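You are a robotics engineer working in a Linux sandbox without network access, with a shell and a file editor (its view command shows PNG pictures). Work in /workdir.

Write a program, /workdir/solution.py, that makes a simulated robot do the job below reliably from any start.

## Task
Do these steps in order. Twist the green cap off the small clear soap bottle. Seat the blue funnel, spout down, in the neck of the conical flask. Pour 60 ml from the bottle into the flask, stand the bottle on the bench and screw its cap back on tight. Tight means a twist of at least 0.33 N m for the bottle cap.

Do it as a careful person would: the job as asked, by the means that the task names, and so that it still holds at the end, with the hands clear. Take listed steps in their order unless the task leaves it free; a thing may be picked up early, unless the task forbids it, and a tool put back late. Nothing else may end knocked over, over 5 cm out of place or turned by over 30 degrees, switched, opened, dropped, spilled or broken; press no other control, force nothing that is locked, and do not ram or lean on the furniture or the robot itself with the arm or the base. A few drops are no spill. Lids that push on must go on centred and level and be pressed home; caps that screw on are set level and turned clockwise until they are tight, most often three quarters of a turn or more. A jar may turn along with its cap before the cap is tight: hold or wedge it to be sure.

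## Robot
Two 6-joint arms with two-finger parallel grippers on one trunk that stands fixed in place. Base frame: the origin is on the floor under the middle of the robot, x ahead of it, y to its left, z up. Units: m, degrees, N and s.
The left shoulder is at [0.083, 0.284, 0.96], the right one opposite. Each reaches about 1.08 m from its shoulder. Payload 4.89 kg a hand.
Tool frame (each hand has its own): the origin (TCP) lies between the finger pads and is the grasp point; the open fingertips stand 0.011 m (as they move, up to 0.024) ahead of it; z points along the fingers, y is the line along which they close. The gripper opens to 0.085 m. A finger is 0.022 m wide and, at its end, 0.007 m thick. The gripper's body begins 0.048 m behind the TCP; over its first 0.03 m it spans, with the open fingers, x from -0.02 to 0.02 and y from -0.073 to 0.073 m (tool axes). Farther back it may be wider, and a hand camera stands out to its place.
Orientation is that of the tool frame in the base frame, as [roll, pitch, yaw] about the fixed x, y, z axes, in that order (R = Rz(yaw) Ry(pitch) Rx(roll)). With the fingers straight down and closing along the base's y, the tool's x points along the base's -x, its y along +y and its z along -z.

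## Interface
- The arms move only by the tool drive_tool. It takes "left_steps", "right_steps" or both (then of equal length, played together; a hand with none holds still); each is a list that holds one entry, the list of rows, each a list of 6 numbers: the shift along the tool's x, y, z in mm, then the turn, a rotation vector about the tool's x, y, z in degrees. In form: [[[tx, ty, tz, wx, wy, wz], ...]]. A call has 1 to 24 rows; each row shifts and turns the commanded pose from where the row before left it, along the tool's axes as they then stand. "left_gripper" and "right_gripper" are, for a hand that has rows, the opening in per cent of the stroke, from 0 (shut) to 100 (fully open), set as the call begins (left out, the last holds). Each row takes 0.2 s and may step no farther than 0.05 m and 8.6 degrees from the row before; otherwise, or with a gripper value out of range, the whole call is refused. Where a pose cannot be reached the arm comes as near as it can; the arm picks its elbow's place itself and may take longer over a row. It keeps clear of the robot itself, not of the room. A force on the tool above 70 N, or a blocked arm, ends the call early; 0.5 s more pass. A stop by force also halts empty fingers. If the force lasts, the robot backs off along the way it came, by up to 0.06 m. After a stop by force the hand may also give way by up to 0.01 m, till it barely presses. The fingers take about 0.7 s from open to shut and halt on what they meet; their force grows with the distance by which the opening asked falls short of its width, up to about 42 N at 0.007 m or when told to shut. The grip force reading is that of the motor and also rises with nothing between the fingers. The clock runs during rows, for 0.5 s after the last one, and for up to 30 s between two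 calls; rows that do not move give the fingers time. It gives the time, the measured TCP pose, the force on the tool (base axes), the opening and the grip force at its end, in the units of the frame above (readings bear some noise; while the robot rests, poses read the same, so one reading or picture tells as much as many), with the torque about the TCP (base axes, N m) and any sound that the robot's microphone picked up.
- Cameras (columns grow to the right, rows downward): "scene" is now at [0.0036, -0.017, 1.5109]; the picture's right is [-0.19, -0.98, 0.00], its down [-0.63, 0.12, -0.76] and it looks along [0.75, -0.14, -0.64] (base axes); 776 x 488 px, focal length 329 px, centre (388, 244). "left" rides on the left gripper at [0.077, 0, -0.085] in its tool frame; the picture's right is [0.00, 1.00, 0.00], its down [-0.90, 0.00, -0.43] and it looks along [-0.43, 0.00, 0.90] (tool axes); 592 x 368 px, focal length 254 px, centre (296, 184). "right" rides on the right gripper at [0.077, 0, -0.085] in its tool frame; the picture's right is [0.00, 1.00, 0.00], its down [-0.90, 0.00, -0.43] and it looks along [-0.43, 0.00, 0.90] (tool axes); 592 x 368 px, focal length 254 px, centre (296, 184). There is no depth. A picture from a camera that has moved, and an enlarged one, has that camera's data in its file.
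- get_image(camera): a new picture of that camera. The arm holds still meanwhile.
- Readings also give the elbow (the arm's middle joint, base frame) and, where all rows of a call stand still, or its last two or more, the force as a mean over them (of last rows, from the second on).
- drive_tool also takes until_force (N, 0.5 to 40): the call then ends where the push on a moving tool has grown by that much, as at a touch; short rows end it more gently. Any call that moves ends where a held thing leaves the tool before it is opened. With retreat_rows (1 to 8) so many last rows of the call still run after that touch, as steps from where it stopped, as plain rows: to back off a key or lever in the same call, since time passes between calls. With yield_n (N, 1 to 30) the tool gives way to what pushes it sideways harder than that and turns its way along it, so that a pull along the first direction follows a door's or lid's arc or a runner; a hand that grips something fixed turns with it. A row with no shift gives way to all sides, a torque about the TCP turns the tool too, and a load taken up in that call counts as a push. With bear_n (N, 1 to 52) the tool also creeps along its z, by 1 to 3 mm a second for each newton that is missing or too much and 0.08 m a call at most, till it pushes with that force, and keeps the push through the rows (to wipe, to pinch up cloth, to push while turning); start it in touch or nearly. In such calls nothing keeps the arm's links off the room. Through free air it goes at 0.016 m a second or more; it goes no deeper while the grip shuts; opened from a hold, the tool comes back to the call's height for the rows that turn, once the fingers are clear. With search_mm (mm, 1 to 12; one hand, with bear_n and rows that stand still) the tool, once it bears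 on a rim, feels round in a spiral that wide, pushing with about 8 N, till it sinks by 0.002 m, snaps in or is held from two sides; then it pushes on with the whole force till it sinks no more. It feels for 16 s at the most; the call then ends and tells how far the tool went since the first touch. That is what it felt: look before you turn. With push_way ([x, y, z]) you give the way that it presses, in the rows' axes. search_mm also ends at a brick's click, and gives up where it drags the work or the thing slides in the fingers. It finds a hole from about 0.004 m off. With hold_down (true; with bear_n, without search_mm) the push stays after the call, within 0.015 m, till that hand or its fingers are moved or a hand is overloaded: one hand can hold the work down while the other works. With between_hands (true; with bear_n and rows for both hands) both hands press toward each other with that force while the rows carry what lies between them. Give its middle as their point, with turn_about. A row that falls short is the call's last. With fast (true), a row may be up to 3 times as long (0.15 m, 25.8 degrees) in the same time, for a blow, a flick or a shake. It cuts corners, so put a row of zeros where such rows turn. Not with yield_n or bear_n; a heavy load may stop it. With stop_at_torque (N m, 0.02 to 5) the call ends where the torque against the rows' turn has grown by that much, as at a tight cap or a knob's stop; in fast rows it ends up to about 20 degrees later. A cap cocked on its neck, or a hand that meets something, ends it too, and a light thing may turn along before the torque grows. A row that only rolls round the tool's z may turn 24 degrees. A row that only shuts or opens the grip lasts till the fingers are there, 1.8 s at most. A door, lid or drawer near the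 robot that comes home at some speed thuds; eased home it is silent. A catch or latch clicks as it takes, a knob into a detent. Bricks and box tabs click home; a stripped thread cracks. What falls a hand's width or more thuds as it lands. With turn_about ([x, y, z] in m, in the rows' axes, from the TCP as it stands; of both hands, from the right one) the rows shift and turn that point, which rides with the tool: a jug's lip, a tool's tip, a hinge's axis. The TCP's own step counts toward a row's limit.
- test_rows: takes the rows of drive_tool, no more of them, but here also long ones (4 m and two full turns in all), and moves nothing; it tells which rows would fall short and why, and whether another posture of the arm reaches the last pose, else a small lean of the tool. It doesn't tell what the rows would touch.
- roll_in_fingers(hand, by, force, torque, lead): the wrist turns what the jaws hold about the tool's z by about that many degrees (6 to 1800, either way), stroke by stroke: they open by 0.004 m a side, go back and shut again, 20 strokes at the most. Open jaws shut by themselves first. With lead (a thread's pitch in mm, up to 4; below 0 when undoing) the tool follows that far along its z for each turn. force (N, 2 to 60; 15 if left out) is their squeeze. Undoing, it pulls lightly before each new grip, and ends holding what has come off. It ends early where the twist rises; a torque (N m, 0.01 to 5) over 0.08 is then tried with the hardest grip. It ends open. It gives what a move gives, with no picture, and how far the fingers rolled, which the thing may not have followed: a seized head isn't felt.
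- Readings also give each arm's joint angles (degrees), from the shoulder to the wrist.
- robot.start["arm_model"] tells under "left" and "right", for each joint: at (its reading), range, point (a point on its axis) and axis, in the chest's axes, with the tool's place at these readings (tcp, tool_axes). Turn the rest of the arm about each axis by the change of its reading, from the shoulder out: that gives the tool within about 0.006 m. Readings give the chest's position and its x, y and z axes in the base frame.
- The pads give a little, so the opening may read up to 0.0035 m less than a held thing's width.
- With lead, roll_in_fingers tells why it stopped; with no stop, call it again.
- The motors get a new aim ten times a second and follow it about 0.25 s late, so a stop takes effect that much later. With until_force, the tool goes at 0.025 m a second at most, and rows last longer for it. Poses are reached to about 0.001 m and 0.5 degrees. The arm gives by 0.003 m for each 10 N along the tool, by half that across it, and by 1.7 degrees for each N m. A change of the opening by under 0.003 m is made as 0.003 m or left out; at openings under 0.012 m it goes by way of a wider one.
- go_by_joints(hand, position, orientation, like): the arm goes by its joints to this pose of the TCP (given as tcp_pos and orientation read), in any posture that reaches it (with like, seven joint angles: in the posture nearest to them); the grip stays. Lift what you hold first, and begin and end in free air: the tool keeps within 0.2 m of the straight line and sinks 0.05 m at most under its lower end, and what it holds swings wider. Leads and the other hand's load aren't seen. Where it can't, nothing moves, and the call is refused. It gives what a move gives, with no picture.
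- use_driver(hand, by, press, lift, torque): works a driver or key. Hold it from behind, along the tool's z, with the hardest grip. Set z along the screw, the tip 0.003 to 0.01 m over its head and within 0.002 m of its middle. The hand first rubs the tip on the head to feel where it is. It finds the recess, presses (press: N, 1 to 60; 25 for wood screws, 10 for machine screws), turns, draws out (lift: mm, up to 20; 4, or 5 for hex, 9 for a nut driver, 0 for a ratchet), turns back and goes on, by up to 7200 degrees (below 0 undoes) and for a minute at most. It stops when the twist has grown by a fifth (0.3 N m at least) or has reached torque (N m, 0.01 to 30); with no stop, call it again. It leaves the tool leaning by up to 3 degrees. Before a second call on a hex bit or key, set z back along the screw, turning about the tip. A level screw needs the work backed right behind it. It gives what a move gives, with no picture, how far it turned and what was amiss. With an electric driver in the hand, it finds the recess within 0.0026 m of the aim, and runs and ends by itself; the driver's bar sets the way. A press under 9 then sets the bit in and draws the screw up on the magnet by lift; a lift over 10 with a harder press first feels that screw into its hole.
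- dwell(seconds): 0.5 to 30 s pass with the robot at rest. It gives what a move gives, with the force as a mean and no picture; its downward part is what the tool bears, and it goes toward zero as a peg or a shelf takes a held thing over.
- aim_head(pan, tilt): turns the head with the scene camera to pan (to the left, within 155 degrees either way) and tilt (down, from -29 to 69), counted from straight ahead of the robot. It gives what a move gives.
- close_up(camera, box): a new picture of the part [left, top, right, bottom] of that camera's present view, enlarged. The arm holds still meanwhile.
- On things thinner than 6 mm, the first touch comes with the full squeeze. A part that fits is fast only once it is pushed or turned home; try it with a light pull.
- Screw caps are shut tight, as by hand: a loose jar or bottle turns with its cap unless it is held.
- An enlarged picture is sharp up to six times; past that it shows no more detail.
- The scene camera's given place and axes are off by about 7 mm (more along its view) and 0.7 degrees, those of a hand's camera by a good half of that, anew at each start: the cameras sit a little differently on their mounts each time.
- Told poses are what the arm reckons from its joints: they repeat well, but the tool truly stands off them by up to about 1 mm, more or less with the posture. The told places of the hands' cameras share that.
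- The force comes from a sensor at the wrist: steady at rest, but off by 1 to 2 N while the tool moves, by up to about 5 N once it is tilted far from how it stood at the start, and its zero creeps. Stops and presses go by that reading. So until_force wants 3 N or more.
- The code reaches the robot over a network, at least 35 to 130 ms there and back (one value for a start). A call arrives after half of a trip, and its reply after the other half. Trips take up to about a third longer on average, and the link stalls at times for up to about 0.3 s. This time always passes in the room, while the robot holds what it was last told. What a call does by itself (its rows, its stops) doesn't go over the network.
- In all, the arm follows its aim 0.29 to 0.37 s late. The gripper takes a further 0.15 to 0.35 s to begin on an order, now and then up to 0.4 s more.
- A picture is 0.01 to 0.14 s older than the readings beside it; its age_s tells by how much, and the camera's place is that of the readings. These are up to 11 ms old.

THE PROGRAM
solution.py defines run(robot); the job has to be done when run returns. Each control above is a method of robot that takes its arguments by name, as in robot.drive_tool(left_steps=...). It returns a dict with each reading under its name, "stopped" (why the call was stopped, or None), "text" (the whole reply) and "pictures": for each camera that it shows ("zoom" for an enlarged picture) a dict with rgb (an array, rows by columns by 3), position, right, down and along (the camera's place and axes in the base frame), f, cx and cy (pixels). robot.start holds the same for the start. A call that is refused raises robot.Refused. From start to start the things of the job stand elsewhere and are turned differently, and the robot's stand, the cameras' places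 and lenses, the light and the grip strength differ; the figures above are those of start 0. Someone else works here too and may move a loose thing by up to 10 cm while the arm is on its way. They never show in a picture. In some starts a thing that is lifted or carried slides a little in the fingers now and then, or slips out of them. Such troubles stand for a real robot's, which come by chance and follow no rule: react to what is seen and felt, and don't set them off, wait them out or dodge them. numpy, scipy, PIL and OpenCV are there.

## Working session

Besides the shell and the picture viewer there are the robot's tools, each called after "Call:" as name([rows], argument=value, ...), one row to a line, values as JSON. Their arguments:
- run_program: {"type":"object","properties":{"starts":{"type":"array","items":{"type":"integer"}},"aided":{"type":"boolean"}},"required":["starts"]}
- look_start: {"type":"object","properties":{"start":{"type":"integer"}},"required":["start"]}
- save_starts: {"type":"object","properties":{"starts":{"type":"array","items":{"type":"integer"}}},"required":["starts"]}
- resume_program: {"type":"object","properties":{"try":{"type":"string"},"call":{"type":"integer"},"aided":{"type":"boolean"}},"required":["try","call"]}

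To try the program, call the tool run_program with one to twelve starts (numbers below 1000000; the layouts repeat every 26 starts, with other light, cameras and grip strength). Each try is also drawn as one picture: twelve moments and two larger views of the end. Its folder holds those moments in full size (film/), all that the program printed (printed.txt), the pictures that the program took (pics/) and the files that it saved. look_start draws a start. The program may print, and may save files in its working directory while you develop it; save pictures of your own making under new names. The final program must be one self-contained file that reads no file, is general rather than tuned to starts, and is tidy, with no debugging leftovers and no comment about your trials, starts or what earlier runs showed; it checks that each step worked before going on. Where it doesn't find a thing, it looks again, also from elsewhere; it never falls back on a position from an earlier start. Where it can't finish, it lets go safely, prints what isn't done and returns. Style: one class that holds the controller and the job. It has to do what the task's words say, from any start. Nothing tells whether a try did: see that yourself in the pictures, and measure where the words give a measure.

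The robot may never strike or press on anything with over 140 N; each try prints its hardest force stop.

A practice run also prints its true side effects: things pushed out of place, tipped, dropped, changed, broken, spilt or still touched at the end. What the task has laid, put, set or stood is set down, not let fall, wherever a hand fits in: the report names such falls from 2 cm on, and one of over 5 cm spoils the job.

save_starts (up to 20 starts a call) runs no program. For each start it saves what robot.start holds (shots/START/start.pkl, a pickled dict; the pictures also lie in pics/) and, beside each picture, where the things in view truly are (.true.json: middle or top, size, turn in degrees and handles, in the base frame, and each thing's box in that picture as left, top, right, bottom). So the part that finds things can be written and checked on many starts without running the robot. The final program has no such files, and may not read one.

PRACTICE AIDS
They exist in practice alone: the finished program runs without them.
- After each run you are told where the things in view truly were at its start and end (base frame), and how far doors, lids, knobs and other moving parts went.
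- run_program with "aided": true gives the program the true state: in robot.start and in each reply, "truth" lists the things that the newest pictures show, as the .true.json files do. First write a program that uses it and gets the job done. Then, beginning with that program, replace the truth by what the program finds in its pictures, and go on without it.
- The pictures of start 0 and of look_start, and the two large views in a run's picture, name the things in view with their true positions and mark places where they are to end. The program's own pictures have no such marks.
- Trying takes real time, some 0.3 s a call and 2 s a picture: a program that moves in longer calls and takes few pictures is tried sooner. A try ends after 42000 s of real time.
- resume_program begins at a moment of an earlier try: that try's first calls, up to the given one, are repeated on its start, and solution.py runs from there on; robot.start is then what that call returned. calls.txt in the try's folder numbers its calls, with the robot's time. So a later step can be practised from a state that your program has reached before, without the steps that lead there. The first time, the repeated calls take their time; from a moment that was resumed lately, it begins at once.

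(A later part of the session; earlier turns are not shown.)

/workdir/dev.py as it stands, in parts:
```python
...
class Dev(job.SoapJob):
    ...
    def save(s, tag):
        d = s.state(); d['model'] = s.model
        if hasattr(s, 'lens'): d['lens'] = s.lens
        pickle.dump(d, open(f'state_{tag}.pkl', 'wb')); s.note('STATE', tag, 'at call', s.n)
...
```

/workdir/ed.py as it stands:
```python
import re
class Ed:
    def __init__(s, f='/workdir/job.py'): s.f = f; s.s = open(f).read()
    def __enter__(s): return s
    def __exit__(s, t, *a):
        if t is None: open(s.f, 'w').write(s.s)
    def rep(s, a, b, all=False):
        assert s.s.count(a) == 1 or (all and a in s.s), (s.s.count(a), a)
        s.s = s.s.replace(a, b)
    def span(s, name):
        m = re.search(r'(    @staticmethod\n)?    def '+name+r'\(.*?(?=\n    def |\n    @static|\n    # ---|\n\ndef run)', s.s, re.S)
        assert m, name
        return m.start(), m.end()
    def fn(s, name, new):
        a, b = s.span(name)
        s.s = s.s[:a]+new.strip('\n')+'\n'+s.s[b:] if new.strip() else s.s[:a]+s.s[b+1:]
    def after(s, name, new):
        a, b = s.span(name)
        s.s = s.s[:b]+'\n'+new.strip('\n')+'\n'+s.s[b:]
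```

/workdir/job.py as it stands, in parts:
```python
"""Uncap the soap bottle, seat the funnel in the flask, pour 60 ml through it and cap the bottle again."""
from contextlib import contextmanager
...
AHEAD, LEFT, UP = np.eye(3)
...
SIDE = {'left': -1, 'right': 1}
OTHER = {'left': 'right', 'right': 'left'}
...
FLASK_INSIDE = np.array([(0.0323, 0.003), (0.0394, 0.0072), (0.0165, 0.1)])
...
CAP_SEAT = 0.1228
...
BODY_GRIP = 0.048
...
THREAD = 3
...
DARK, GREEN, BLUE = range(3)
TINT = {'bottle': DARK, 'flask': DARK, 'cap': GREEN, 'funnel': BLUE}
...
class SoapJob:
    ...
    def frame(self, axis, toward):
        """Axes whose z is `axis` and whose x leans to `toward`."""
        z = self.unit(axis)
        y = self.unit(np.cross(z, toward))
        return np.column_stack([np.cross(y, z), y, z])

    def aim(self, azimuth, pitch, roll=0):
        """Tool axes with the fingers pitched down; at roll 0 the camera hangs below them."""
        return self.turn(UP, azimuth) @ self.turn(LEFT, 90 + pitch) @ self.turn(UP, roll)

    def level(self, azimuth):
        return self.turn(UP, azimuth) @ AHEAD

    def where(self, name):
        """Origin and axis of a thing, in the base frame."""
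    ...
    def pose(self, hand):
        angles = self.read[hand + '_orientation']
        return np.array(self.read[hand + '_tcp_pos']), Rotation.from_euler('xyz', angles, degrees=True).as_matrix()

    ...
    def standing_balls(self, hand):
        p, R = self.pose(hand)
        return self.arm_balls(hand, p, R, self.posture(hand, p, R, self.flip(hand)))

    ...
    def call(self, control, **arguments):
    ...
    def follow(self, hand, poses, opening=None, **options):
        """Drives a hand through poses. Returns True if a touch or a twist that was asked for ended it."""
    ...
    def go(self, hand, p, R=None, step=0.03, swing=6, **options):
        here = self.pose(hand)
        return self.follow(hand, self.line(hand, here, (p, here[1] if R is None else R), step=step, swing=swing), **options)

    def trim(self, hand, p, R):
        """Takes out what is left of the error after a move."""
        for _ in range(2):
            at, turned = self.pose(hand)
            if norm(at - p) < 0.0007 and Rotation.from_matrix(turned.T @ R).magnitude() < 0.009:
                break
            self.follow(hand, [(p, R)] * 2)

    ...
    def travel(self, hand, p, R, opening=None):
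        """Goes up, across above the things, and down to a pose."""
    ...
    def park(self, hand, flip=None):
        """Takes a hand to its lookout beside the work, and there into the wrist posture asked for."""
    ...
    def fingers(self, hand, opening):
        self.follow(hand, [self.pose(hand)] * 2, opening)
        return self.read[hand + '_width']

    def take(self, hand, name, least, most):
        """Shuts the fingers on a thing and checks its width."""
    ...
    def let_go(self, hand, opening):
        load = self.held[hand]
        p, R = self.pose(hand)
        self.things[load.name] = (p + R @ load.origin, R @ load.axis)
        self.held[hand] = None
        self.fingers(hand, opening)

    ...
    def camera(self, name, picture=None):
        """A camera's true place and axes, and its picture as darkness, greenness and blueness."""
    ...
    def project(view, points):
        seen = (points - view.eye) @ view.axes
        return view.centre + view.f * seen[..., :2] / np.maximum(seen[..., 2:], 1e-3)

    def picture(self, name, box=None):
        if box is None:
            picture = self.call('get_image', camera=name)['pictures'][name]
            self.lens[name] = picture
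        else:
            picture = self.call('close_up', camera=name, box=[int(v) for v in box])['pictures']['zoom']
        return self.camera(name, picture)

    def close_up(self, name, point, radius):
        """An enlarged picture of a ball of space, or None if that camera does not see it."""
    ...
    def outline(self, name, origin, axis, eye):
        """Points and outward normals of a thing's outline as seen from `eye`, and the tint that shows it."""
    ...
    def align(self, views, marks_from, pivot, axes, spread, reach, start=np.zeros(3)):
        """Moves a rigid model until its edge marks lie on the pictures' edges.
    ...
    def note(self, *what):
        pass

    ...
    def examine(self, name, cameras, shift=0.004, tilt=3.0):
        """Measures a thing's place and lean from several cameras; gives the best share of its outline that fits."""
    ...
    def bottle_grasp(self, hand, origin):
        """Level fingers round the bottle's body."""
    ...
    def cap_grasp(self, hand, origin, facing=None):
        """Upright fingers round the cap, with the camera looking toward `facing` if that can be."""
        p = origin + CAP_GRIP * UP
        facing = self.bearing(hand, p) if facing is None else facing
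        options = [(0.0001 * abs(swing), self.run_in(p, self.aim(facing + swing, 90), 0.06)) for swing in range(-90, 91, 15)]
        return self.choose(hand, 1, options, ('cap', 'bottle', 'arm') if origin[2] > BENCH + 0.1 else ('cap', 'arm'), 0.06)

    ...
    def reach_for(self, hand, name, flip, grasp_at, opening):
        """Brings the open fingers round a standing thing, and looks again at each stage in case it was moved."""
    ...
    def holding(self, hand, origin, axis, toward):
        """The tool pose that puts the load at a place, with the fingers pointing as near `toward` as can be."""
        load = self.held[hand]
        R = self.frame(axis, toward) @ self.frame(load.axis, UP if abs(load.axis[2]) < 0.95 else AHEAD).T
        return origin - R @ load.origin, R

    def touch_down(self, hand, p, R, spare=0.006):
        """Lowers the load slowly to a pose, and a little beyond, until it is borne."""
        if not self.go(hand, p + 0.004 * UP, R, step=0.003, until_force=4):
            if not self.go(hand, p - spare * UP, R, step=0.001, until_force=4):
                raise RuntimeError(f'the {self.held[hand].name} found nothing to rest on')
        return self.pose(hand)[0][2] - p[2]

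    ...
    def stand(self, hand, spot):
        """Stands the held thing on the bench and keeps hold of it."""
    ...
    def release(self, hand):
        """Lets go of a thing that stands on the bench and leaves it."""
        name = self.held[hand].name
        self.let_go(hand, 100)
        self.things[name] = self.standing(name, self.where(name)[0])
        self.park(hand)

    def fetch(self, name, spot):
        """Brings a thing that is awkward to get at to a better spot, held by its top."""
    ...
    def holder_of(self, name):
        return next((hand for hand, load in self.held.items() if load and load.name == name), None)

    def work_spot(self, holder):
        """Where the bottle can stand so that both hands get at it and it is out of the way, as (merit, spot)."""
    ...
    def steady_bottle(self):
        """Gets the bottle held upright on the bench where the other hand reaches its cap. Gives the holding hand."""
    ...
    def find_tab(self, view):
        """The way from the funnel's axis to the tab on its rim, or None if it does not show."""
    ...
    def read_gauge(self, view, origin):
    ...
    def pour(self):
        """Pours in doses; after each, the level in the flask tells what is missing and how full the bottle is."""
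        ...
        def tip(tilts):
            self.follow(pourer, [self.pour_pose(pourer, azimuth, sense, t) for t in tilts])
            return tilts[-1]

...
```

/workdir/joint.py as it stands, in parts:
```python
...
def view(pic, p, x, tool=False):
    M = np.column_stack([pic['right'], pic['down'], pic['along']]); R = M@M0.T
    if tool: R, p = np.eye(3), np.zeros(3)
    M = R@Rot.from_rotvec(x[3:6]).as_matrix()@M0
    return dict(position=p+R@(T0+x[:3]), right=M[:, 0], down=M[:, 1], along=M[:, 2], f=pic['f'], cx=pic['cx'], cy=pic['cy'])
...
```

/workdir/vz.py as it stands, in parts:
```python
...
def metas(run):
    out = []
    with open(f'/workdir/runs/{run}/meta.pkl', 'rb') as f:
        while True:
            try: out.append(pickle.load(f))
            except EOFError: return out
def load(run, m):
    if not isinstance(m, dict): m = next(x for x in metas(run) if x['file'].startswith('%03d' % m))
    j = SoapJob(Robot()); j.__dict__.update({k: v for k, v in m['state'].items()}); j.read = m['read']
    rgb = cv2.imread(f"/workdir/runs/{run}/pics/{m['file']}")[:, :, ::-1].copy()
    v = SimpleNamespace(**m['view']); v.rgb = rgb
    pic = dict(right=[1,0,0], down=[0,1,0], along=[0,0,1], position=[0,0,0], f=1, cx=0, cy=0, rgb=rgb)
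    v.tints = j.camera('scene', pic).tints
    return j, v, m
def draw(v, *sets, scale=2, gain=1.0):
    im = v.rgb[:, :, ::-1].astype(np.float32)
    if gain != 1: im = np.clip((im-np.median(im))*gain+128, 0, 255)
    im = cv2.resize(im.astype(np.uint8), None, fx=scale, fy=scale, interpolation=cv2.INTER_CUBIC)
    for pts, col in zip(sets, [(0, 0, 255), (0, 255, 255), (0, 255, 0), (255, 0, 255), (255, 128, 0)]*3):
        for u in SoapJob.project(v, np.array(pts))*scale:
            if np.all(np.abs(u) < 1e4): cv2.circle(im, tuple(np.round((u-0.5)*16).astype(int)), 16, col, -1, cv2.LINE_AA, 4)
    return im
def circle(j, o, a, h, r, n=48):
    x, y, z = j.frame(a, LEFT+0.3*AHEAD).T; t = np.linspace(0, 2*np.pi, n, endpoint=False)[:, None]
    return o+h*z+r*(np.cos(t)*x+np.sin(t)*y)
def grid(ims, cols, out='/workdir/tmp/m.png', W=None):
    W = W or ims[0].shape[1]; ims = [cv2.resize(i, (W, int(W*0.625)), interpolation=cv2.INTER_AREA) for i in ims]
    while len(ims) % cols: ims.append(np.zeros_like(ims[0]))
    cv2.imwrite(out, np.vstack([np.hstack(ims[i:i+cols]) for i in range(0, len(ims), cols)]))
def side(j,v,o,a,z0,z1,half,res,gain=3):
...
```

View /workdir/tmp/m.png

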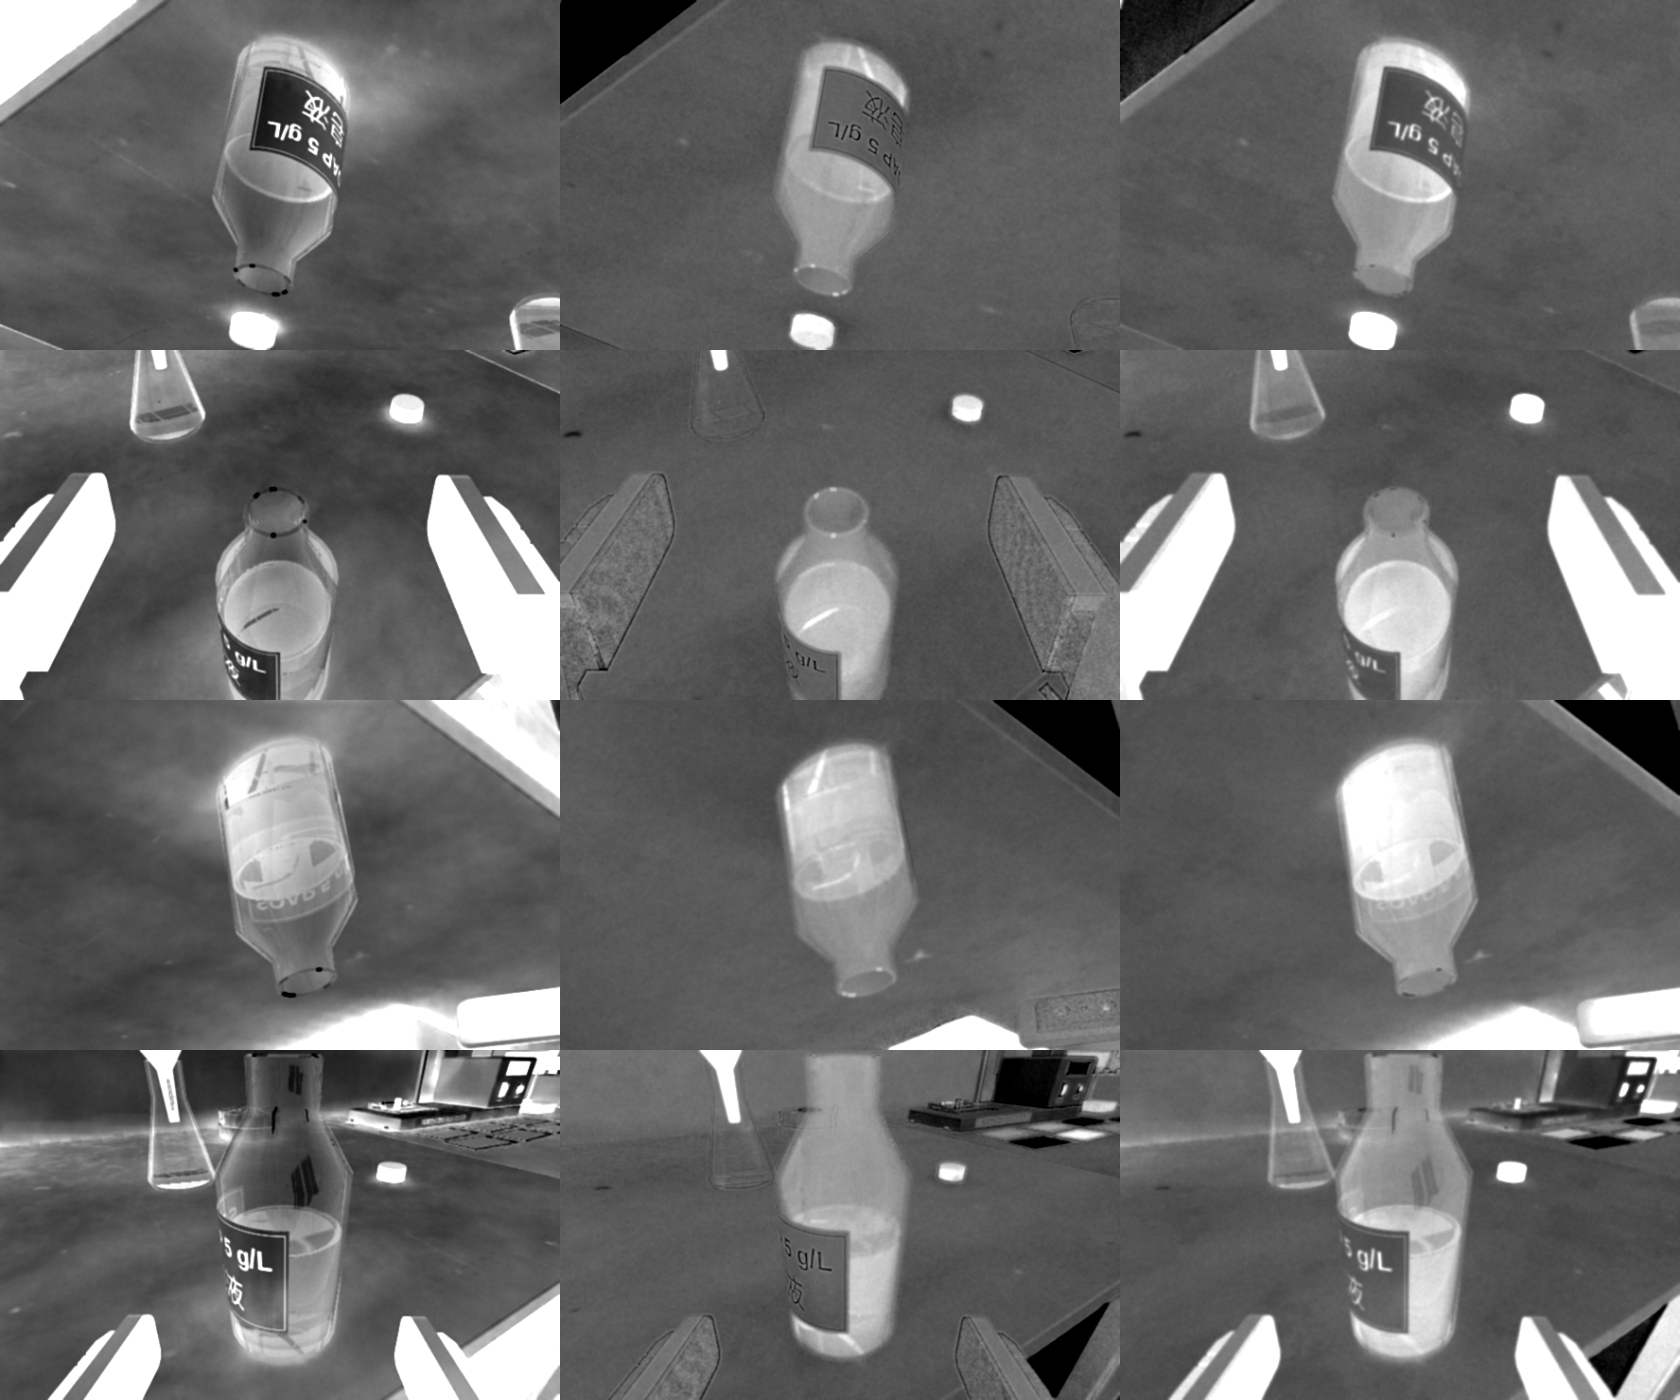

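```bash
cd /workdir && python - <<'E'
from ed import Ed
with Ed() as e:
    e.rep("DARK, GREEN, BLUE = range(3)", "DARK, GREEN, BLUE, WATERY = range(4)")
    e.rep("TINT = {'bottle': DARK,", "TINT = {'bottle': WATERY,")
    e.rep("""            view.tints = np.stack([-(red + green + blue) / 0.24, (green - (red + blue) / 2) / 0.12, (blue - red) / 0.25])
""", """            light = red + green + blue
            view.tints = np.stack([-light / 0.24, (green - (red + blue) / 2) / 0.12, (blue - red) / 0.25,
                                   (blue + green - 2 * red) / 0.07 - light / 0.5])
""")
    e.rep("its picture as darkness, greenness and blueness.", "its picture in the tints that bring out the things.")
E
cat > t.py <<'E'
from vz import *
import job
for run in ('013_start13','012_start13'):
  for m in metas(run):
    if 'confirm' not in m['caller']: continue
    j,v,m=load(run,m)
    if 'soap bottle' not in m['truth']: continue
    o,a=j.where('bottle')
    u=j.project(v,o+0.06*UP)
    if not np.all((u>0)&(u<v.size)): continue
    out=f"{run} {m['file']} {v.name} {m['truth']['soap bottle']['centre'][:2]}"
    for t in (DARK,WATERY):
        job.TINT['bottle']=t
        sh,_,s=j.align([v],lambda e:j.outline('bottle',o,a,e),o,np.eye(3),[.02,.02,0,0,0,0],0.003)
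        out+=f" | {(o+sh)[:2]} {s[0]:.2f}"
    print(out)
ims=[]
for n in (127,130,131,134,136):
    j,v,m=load('013_start13',n); o=np.array([0.6982,0.0323,0.8])
    sh,_,s=j.align([v],lambda e:j.outline('bottle',o,UP,e),o,np.eye(3),[.02,.02,0,0,0,0],0.003)
    v.rgb=np.repeat(np.clip((v.tints[3]-np.median(v.tints[3]))*30+90,0,255).astype(np.uint8)[...,None],3,2)
    ims.append(draw(v,j.outline('bottle',o+sh,UP,v.eye)[0]))
grid(ims[:4],2,W=900)
E
python t.py
```

```text
013_start13 127_zoom.png left [0.698, 0.032] | [0.6987 0.0303] 0.50 | [0.6992 0.0298] 0.58
013_start13 130_zoom.png left [0.698, 0.032] | [0.6987 0.0321] 0.49 | [0.6985 0.0322] 0.61
013_start13 131_zoom.png right [0.698, 0.032] | [0.6975 0.0339] 0.62 | [0.6979 0.0345] 0.65
013_start13 134_zoom.png left [0.698, 0.032] | [0.6995 0.0331] 0.53 | [0.7012 0.0311] 0.50
013_start13 136_zoom.png left [0.698, 0.032] | [0.6976 0.0325] 0.56 | [0.6976 0.0324] 0.58
012_start13 123_zoom.png left [0.698, 0.032] | [0.6986 0.0306] 0.54 | [0.6986 0.0298] 0.60
012_start13 126_zoom.png left [0.698, 0.032] | [0.6985 0.0324] 0.49 | [0.6983 0.0324] 0.60
012_start13 128_zoom.png left [0.698, 0.032] | [0.6984 0.0314] 0.51 | [0.6966 0.0329] 0.60
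012_start13 131_zoom.png left [0.698, 0.032] | [0.6969 0.0333] 0.66 | [0.697  0.0333] 0.69
```

View /workdir/tmp/m.png

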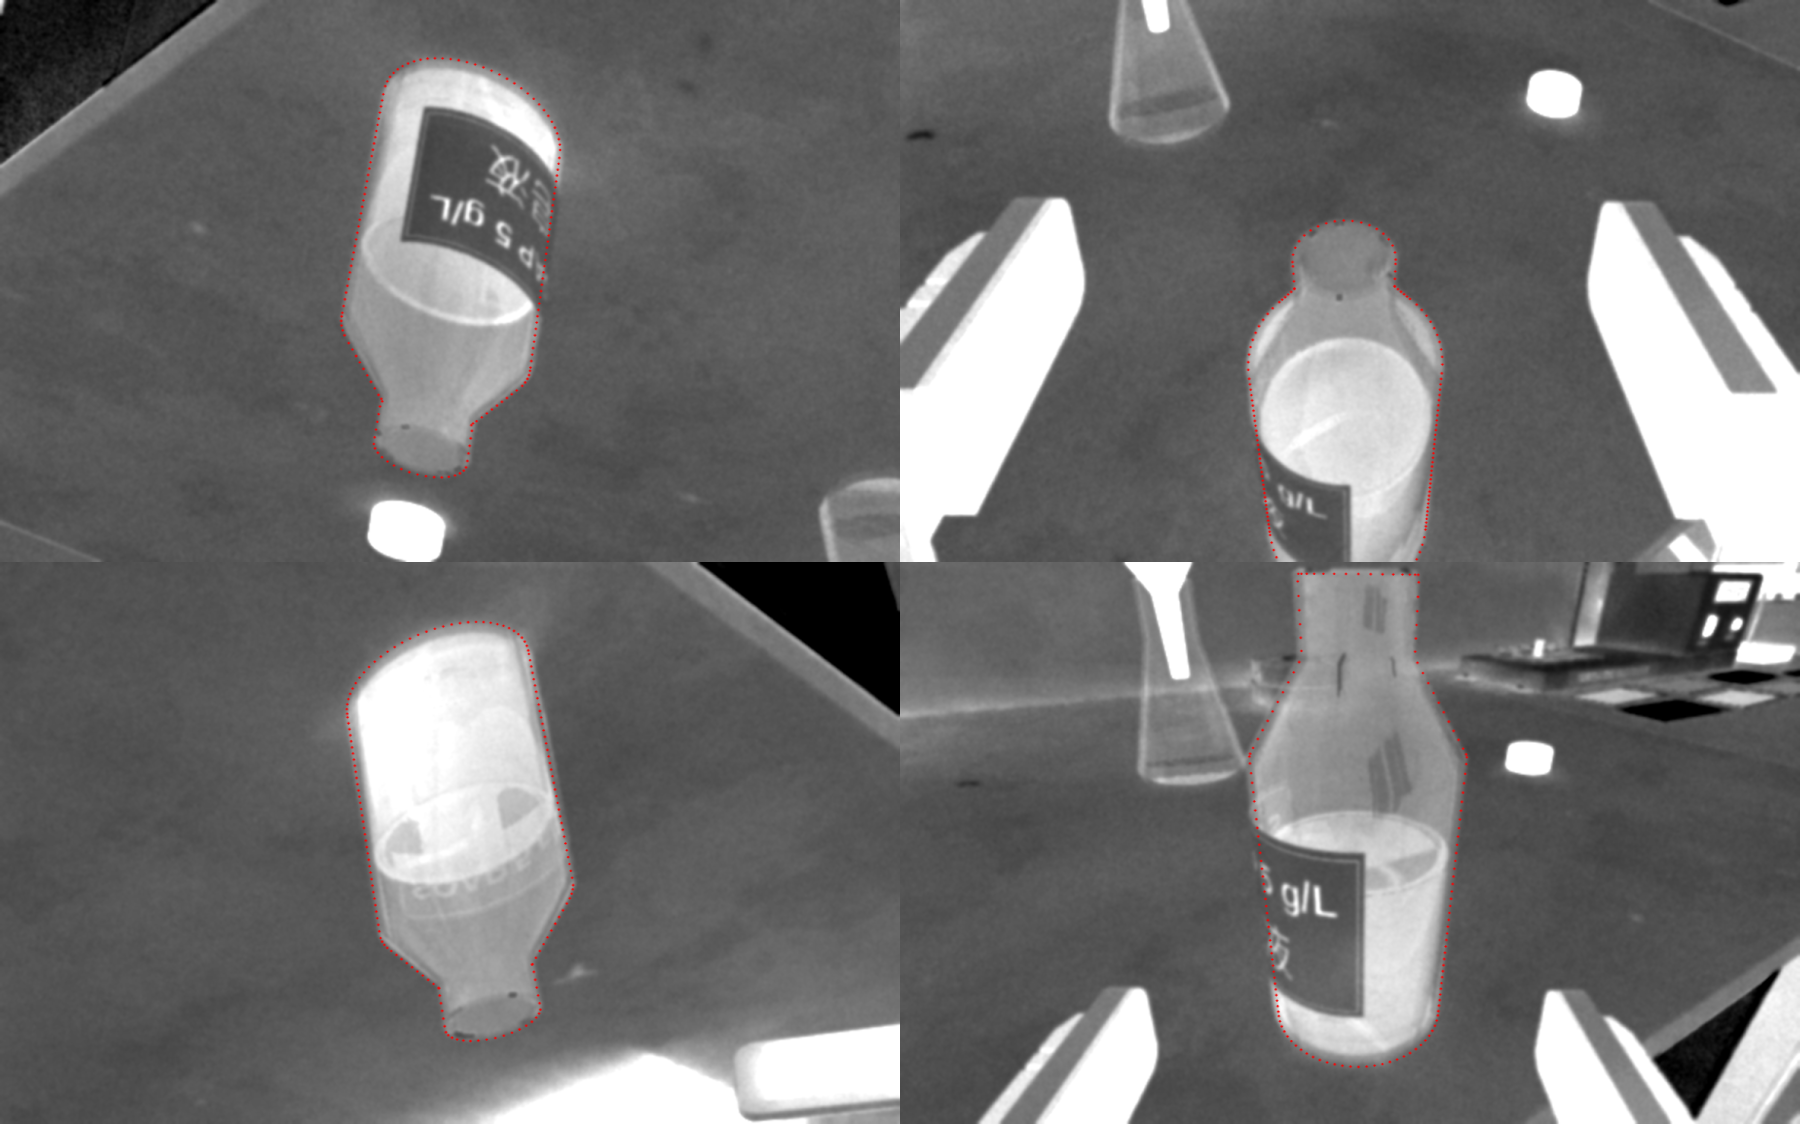

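```bash
cd /workdir && python - <<'E'
from ed import Ed
with Ed() as e:
    e.rep("""        free = ~covered.any(1)
""", """        free = ~covered.any(1)
        if name == 'bottle':
            # The label hides its middle, and lower down the liquid shows better than the wall round it.
            free &= abs(height[:, 0] - 0.045) > 0.027
            points = points - 0.002 * (height < 0.045) * normals / norm(normals, axis=1)[:, None]
""")
    e.rep("""            light = red + green + blue
""", """            light = red + green + blue
            view.blinds = np.vstack([self.standing_balls(hand)[:6 if hand == name else None] for hand in SIDE])
""")
    e.fn('hidden', '''
    @staticmethod
    def behind(balls, eye, points):
        """For each point, whether one of the balls stands between it and the eye."""
        ways = points - eye
        t = np.clip(ways @ (balls[:, :3] - eye).T / (ways ** 2).sum(1)[:, None], 0, 1)
        return np.any(norm(eye + t[..., None] * ways[:, None] - balls[:, :3], axis=2) < 0.7 * balls[:, 3], axis=1)

    def hidden(self, name, point):
        """Whether an arm stands between a camera and a point."""
        balls = np.vstack([self.standing_balls(hand) for hand in SIDE if hand != name])
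        return self.behind(balls, self.camera(name).eye, point[None])[0]
''')
    e.rep("""        inside = np.all((start > 3) & (start < view.size - 3), axis=1)
""", """        seen = np.all((start > 3) & (start < view.size - 3), axis=1) & ~self.behind(view.blinds, view.eye, points)
""")
    e.rep("np.clip(at, 0, 1) * inside, pixel", "np.clip(at, 0, 1) * seen, pixel, seen")
    e.rep('how clear it is, and the size of a pixel."""', 'how clear it is, a pixel\'s size, and if it is in sight."""')
    e.rep("miss, clear, pixel = self.edges", "miss, clear, pixel, seen = self.edges")
    e.rep("""                shares.append(np.mean((abs(miss) < np.maximum(1.3 * pixel, 0.0006 * len(views))) * np.clip(2 * clear, 0, 1)))
""", """                fitting = (abs(miss) < np.maximum(1.3 * pixel, 0.0006 * len(views))) * np.clip(2 * clear, 0, 1)
                shares.append(fitting.mean() / max(seen.mean(), 0.6))
""")
    e.rep("""        view = self.picture(hand, [136, 168, 456, 367])
""", """        view = self.picture(hand, [136, 168, 456, 367])
        view.blinds = view.blinds[:0]
""")
    e.rep("BODY_GRIP = 0.048\n", "STEADY_GRIP = 0.062\nPOUR_GRIP = 0.048\n")
    e.rep("def bottle_grasp(self, hand, origin):", "def bottle_grasp(self, hand, origin, height=STEADY_GRIP):")
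    e.rep("BENCH + BODY_GRIP]", "BENCH + height]")
    e.rep("0.006 * UP - BODY_GRIP * AHEAD", "0.006 * UP - POUR_GRIP * AHEAD", all=True)
    e.fn('hold_bottle', '''
    def hold_bottle(self, hand, height):
        if self.bottle_grasp(hand, self.where('bottle')[0], height)[0] < 0.006:
            self.fetch('bottle', self.work_spot(hand)[1])
        self.reach_for(hand, 'bottle', -1, lambda at: self.bottle_grasp(hand, at, height), 100)
        self.take(hand, 'bottle', 0.055, 0.064)
''')
    e.rep("            self.hold_bottle(holder)\n", "            self.hold_bottle(holder, STEADY_GRIP)\n")
    e.rep("            self.hold_bottle(pourer)\n", "            self.hold_bottle(pourer, POUR_GRIP)\n")
    e.rep("return merit + max(self.bottle_grasp(hand, self.where('bottle')[0])[0], -0.02)", "return merit + max(self.bottle_grasp(hand, self.where('bottle')[0], POUR_GRIP)[0], -0.02)")
    e.rep("""        self.held[hand] = SimpleNamespace(name=name, origin=R.T @ (origin - p), axis=R.T @ axis, width=width)
""", """        load = SimpleNamespace(name=name, origin=R.T @ (origin - p), axis=R.T @ axis, width=width)
        if width > 0.012:
            load.origin[1] -= (load.origin - load.origin @ load.axis * load.axis)[1]
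        self.held[hand] = load
""")
    e.rep("""            dark = np.median(map_coordinates(view.tints[DARK], pixels.T[::-1], order=1, mode='nearest'), axis=0)
            return np.convolve(np.pad(dark, 6, 'edge'), np.r_[[-1] * 6, 0, [1] * 6] / 6, 'valid')
""", """            dark = np.median(map_coordinates(view.tints[WATERY], pixels.T[::-1], order=1, mode='nearest'), axis=0)
            return np.convolve(np.pad(dark, wide, 'edge'), np.r_[[-1] * wide, 0, [1] * wide] / wide, 'valid')
""")
    e.rep("""        radii, heights = FLASK_INSIDE.T
""", """        radii, heights = FLASK_INSIDE.T
        wide = int(4 * norm(view.eye - origin) / view.f / 0.0001)
""")
    e.rep("""        tip(np.linspace(tilt, 0, 15)[1:])
        self.park(OTHER[pourer])
""", """        tip(np.linspace(tilt, 0, 15)[1:])
        self.park(OTHER[pourer])

    # ------------------------------------------------------------------ closing the bottle

    def stand_bottle(self):
        holder = self.holder_of('bottle')
        if holder:
            self.stand(holder, self.work_spot(holder)[1])
            self.release(holder)

    def set_cap(self, capper, holder):
        \"\"\"Picks the cap up and lets it down over the neck, where it is left loose.\"\"\"
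        self.reach_for(capper, 'cap', 1, lambda at: self.cap_grasp(capper, at), 70)
        self.take(capper, 'cap', 0.032, 0.04)
        origin = self.where('bottle')[0]
        facing = self.cap_grasp(capper, origin + CAP_SEAT * UP)[1][-1][1][:, 0]
        self.travel(capper, *self.holding(capper, origin + 0.16 * UP, UP, facing))
        self.examine('cap', [capper], 0.002, 1)
        self.go(capper, *self.holding(capper, origin + 0.143 * UP, UP, facing), step=0.006, until_force=4)
        self.trim(capper, *self.holding(capper, origin + 0.143 * UP, UP, facing))
        self.picture(holder)
        p, R = self.holding(capper, origin + CAP_SEAT * UP, UP, facing)
        early = self.touch_down(capper, p, R)
        self.note('cap early', early)
        self.picture(holder)
        if early > 0.009:
            self.follow(capper, [self.pose(capper)] * 4, bear_n=8, search_mm=6)
            self.note('cap early', self.pose(capper)[0][2] - p[2])
            self.picture(holder)
        self.let_go(capper, 60)
        self.capped = True

    def recap(self):
        self.stand_bottle()
        holder = self.steady_bottle()
        capper = OTHER[holder]
        self.set_cap(capper, holder)
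        self.examine('cap', [capper, holder], 0.002, 2)
        self.picture(holder)
        reply = self.call('roll_in_fingers', hand=capper, by=900, force=40, torque=0.5, lead=THREAD)
        self.picture(holder)
        self.fingers(capper, 100)
        self.park(capper)
        self.picture(holder)
        self.release(holder)
""")
    e.rep("""        self.travel(hand, *poses[0])
        self.examine(name, [hand, OTHER[hand]], 0.003, 2)
""", """        self.travel(hand, *poses[0])
        self.examine(name, [hand, OTHER[hand]], 0.003, 1)
""")
E
sed -i "s/    v.tints = j.camera('scene', pic).tints/    v.tints = j.camera('scene', pic).tints; v.blinds = np.vstack([j.standing_balls(h)[:6 if h == v.name else None] for h in SIDE])/" vz.py
python t.py
cat > t2.py <<'E'
from vz import *
run='013_start13'
for n in (143,152,161,170,179,188,197,207,211):
    j,v,m=load(run,n); o,a=j.where('flask'); j.note=lambda *w: print('   ',*[round(x,4) if isinstance(x,float) else x for x in w],end='')
    sh,Rr,s=j.align([v],lambda e:j.outline('flask',o,a,e),o,np.eye(3),[.01,.01,0,0,0,0],0.003); o=o+sh
    print('',n, j.read_gauge(v,o))
E
python t2.py
```

```text
013_start13 127_zoom.png left [0.698, 0.032] | [0.6982 0.0312] 0.62 | [0.7001 0.0283] 0.62
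013_start13 130_zoom.png left [0.698, 0.032] | [0.6988 0.0321] 0.55 | [0.6987 0.0322] 0.68
013_start13 131_zoom.png right [0.698, 0.032] | [0.6965 0.032 ] 0.59 | [0.6976 0.03  ] 0.41
013_start13 134_zoom.png left [0.698, 0.032] | [0.6963 0.0331] 0.62 | [0.6984 0.0323] 0.52
013_start13 136_zoom.png left [0.698, 0.032] | [0.6976 0.0324] 0.76 | [0.6977 0.0324] 0.76
012_start13 123_zoom.png left [0.698, 0.032] | [0.6981 0.0315] 0.60 | [0.6979 0.0316] 0.74
012_start13 126_zoom.png left [0.698, 0.032] | [0.6986 0.0324] 0.58 | [0.6984 0.0326] 0.68
012_start13 128_zoom.png left [0.698, 0.032] | [0.6965 0.0328] 0.59 | [0.6981 0.0324] 0.62
012_start13 131_zoom.png left [0.698, 0.032] | [0.6974 0.0328] 0.87 | [0.6975 0.0326] 0.88
    floor 0.0023 2.03    level 0.013 0.04 143 0
    floor 0.002 3.59    level 0.012 2.64 152 37.357494409000836
    floor 0.0021 3.54    level 0.016 3.0 161 55.807011650053326
    floor 0.0021 3.6    level 0.0179 3.06 170 64.02519112542431
    floor 0.0021 3.53    level 0.0225 3.05 179 83.07233240722242
    floor 0.0021 3.55    level 0.0249 3.12 188 92.54219279494083
    floor 0.0021 3.62    level 0.0303 2.88 197 112.7098963623686
    floor 0.003 7.37    level 0.023 3.14 207 84.67266256801491
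    floor 0.0029 7.05    level 0.0222 2.51 211 81.46313707172311
```

```bash
cd /workdir && cat > t2.py <<'E'
from vz import *
ims=[]
for run,n in (('013_start13',134),('012_start13',128),('013_start13',131),('013_start13',127)):
    j,v,m=load(run,n); o=np.array([0.6982,0.0323,0.8])
    v0=v.rgb
    a=side(j,v,o,UP,-0.025,0.15,0.04,0.0002,gain=2.5)
    v.rgb=np.repeat(np.clip((v.tints[3]-np.median(v.tints[3]))*22+90,0,255).astype(np.uint8)[...,None],3,2)
    b=side(j,v,o,UP,-0.025,0.15,0.04,0.0002,gain=1)
    x,y,z=j.frame(UP,v.eye-o).T
    for P in j.outline('bottle',o,UP,v.eye)[0]:
        t=((o-v.eye)@x)/((P-v.eye)@x); Q=v.eye+t*(P-v.eye)-o
        cv2.circle(b,(int((Q@y+0.04)/0.0002),int((0.15-Q@z)/0.0002)),1,(0,0,255),-1)
    ims.append(b)
cv2.imwrite('tmp/m.png',np.hstack(ims))
E
python t2.py
```

```text
(no output)
```

View /workdir/tmp/m.png

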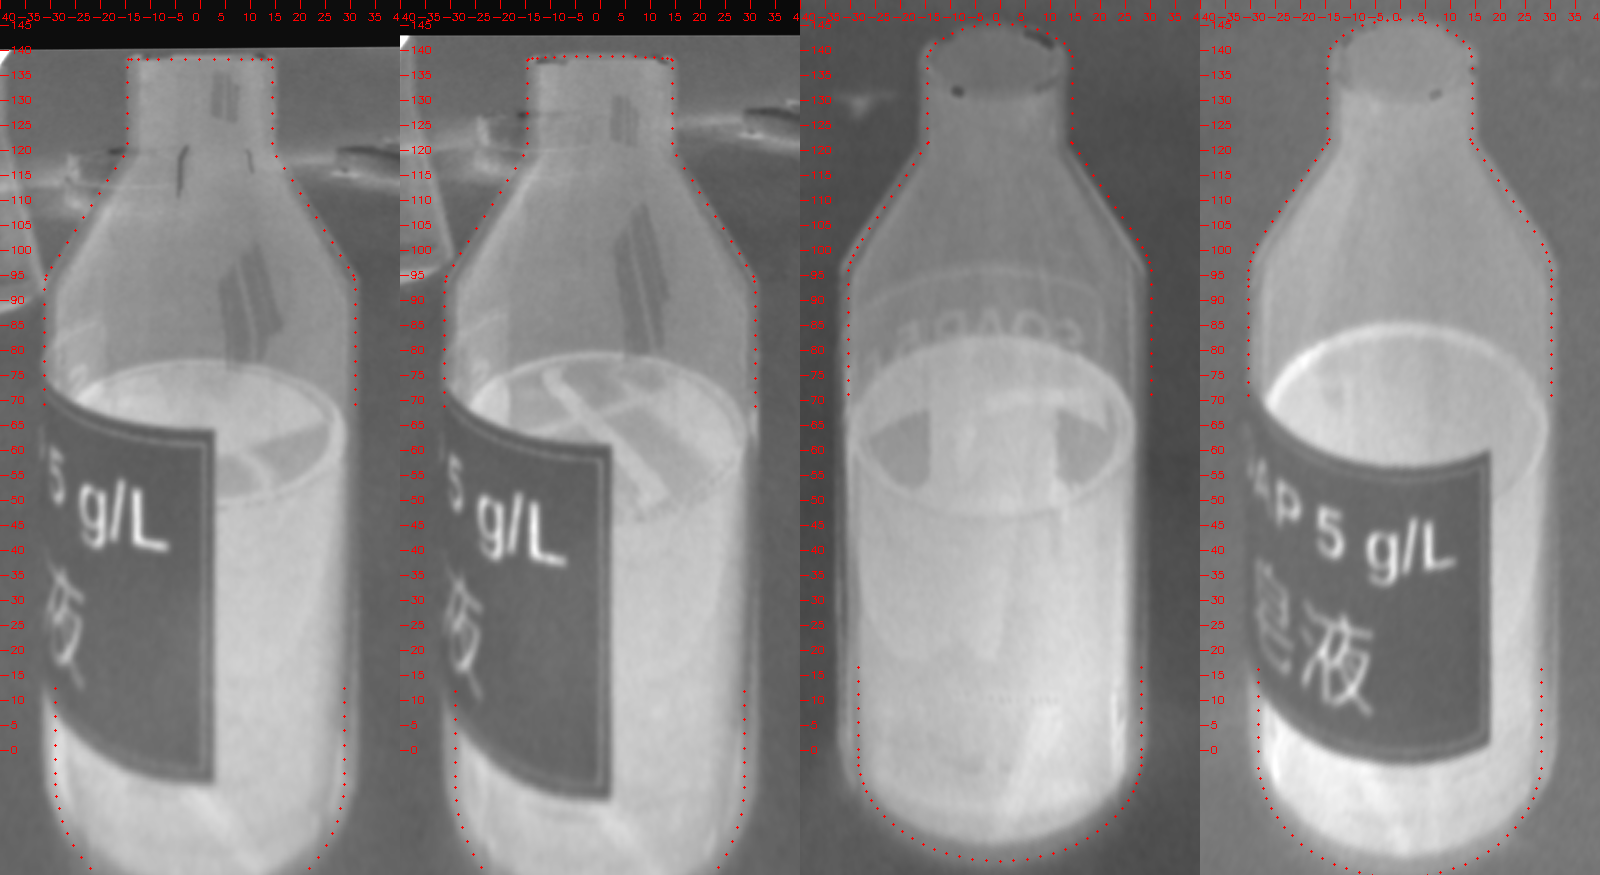

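```bash
cd /workdir && python - <<'E'
from ed import Ed
with Ed() as e:
    e.rep("""            free &= abs(height[:, 0] - 0.045) > 0.027
            points = points - 0.002 * (height < 0.045) * normals / norm(normals, axis=1)[:, None]
""", """            free &= abs(height[:, 0] - 0.044) > 0.031
            points = points - (height < 0.044) * (0.002 * radial + 0.0045 * (height == 0) * axis)
""")
E
python t.py
cat > solution.py <<'E'
import sys; sys.path.insert(0, '/workdir')
from dev import *
def run(robot):
    d = Dev(robot, '/workdir/runs/011_start13/state_seat_funnel.pkl')
    try:
        for h in SIDE: d.park(h)
        d.tab = d.find_tab(d.close_up('scene', d.where('funnel')[0], 0.09))
        d.pour(); d.save('pour')
        d.recap(); d.save('recap')
        fl = d.where('flask')[0]
        d.travel('right', fl-0.09*d.level(20)+0.07*UP, d.aim(20, 30))
        d.close_up('right', fl+0.015*UP, 0.045)
    except Exception as e:
        print('FAILED', repr(e)); d.note(traceback.format_exc()); d.save('failed')
E
```

```text
013_start13 127_zoom.png left [0.698, 0.032] | [0.6986 0.0305] 0.56 | [0.6982 0.0308] 0.65
013_start13 130_zoom.png left [0.698, 0.032] | [0.6988 0.0321] 0.59 | [0.6987 0.0322] 0.73
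013_start13 131_zoom.png right [0.698, 0.032] | [0.6964 0.029 ] 0.43 | [0.6962 0.0284] 0.41
013_start13 134_zoom.png left [0.698, 0.032] | [0.7006 0.0318] 0.55 | [0.702  0.0307] 0.56
013_start13 136_zoom.png left [0.698, 0.032] | [0.6976 0.0324] 0.77 | [0.6977 0.0324] 0.78
012_start13 123_zoom.png left [0.698, 0.032] | [0.6986 0.0307] 0.57 | [0.6983 0.0311] 0.67
012_start13 126_zoom.png left [0.698, 0.032] | [0.6986 0.0324] 0.62 | [0.6984 0.0325] 0.76
012_start13 128_zoom.png left [0.698, 0.032] | [0.7001 0.0313] 0.57 | [0.6999 0.0315] 0.57
012_start13 131_zoom.png left [0.698, 0.032] | [0.6974 0.0327] 0.90 | [0.6975 0.0326] 0.91
```

Call:
resume_program(try="011_start13", call=95, aided=true)

```text
start 13: the program ran to its end; ended at 317 s after 80 calls; force stops 0; side effects: soap bottle is still touched; soap bottle/cap is still touched; picture: runs/014_start13/film.png
truly, at the start (base frame, m): soap bottle middle [0.698, 0.033, 0.869], turned 173.0 degrees; funnel middle [0.723, -0.173, 0.862], turned 97.0 degrees; conical flask middle [0.99, 0.011, 0.867], turned -180.0 degrees; bottle cap middle [0.698, 0.033, 0.932], turned 173.0 degrees
truly, at the end (base frame, m): soap bottle middle [0.782, 0.042, 0.869], turned 175.0 degrees; funnel middle [0.989, 0.001, 0.937], turned -95.0 degrees; conical flask middle [0.99, 0.011, 0.867], turned -180.0 degrees; bottle cap middle [0.782, 0.042, 0.935], turned -19.0 degrees
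truly, parts that move: heat press tester power switch turns from -7 (shut) to 7 (open) degrees: -7 at the start, -7 to -7 on the way, -7 at the end; heat press tester start button slides from 0 (shut) to 4 (open) mm: -0 at the start, -0 to -0 on the way, -0 at the end; heat press tester heat dial turns from 0 (shut) to 160 (open) degrees: 0 at the start, 0 to 0 on the way, 0 at the end
FAILED RuntimeError('the right arm stopped: stopped in row 4 (right hand): it sank and bears again, or is held from two sides; the commanded pose is now the measured one')
```

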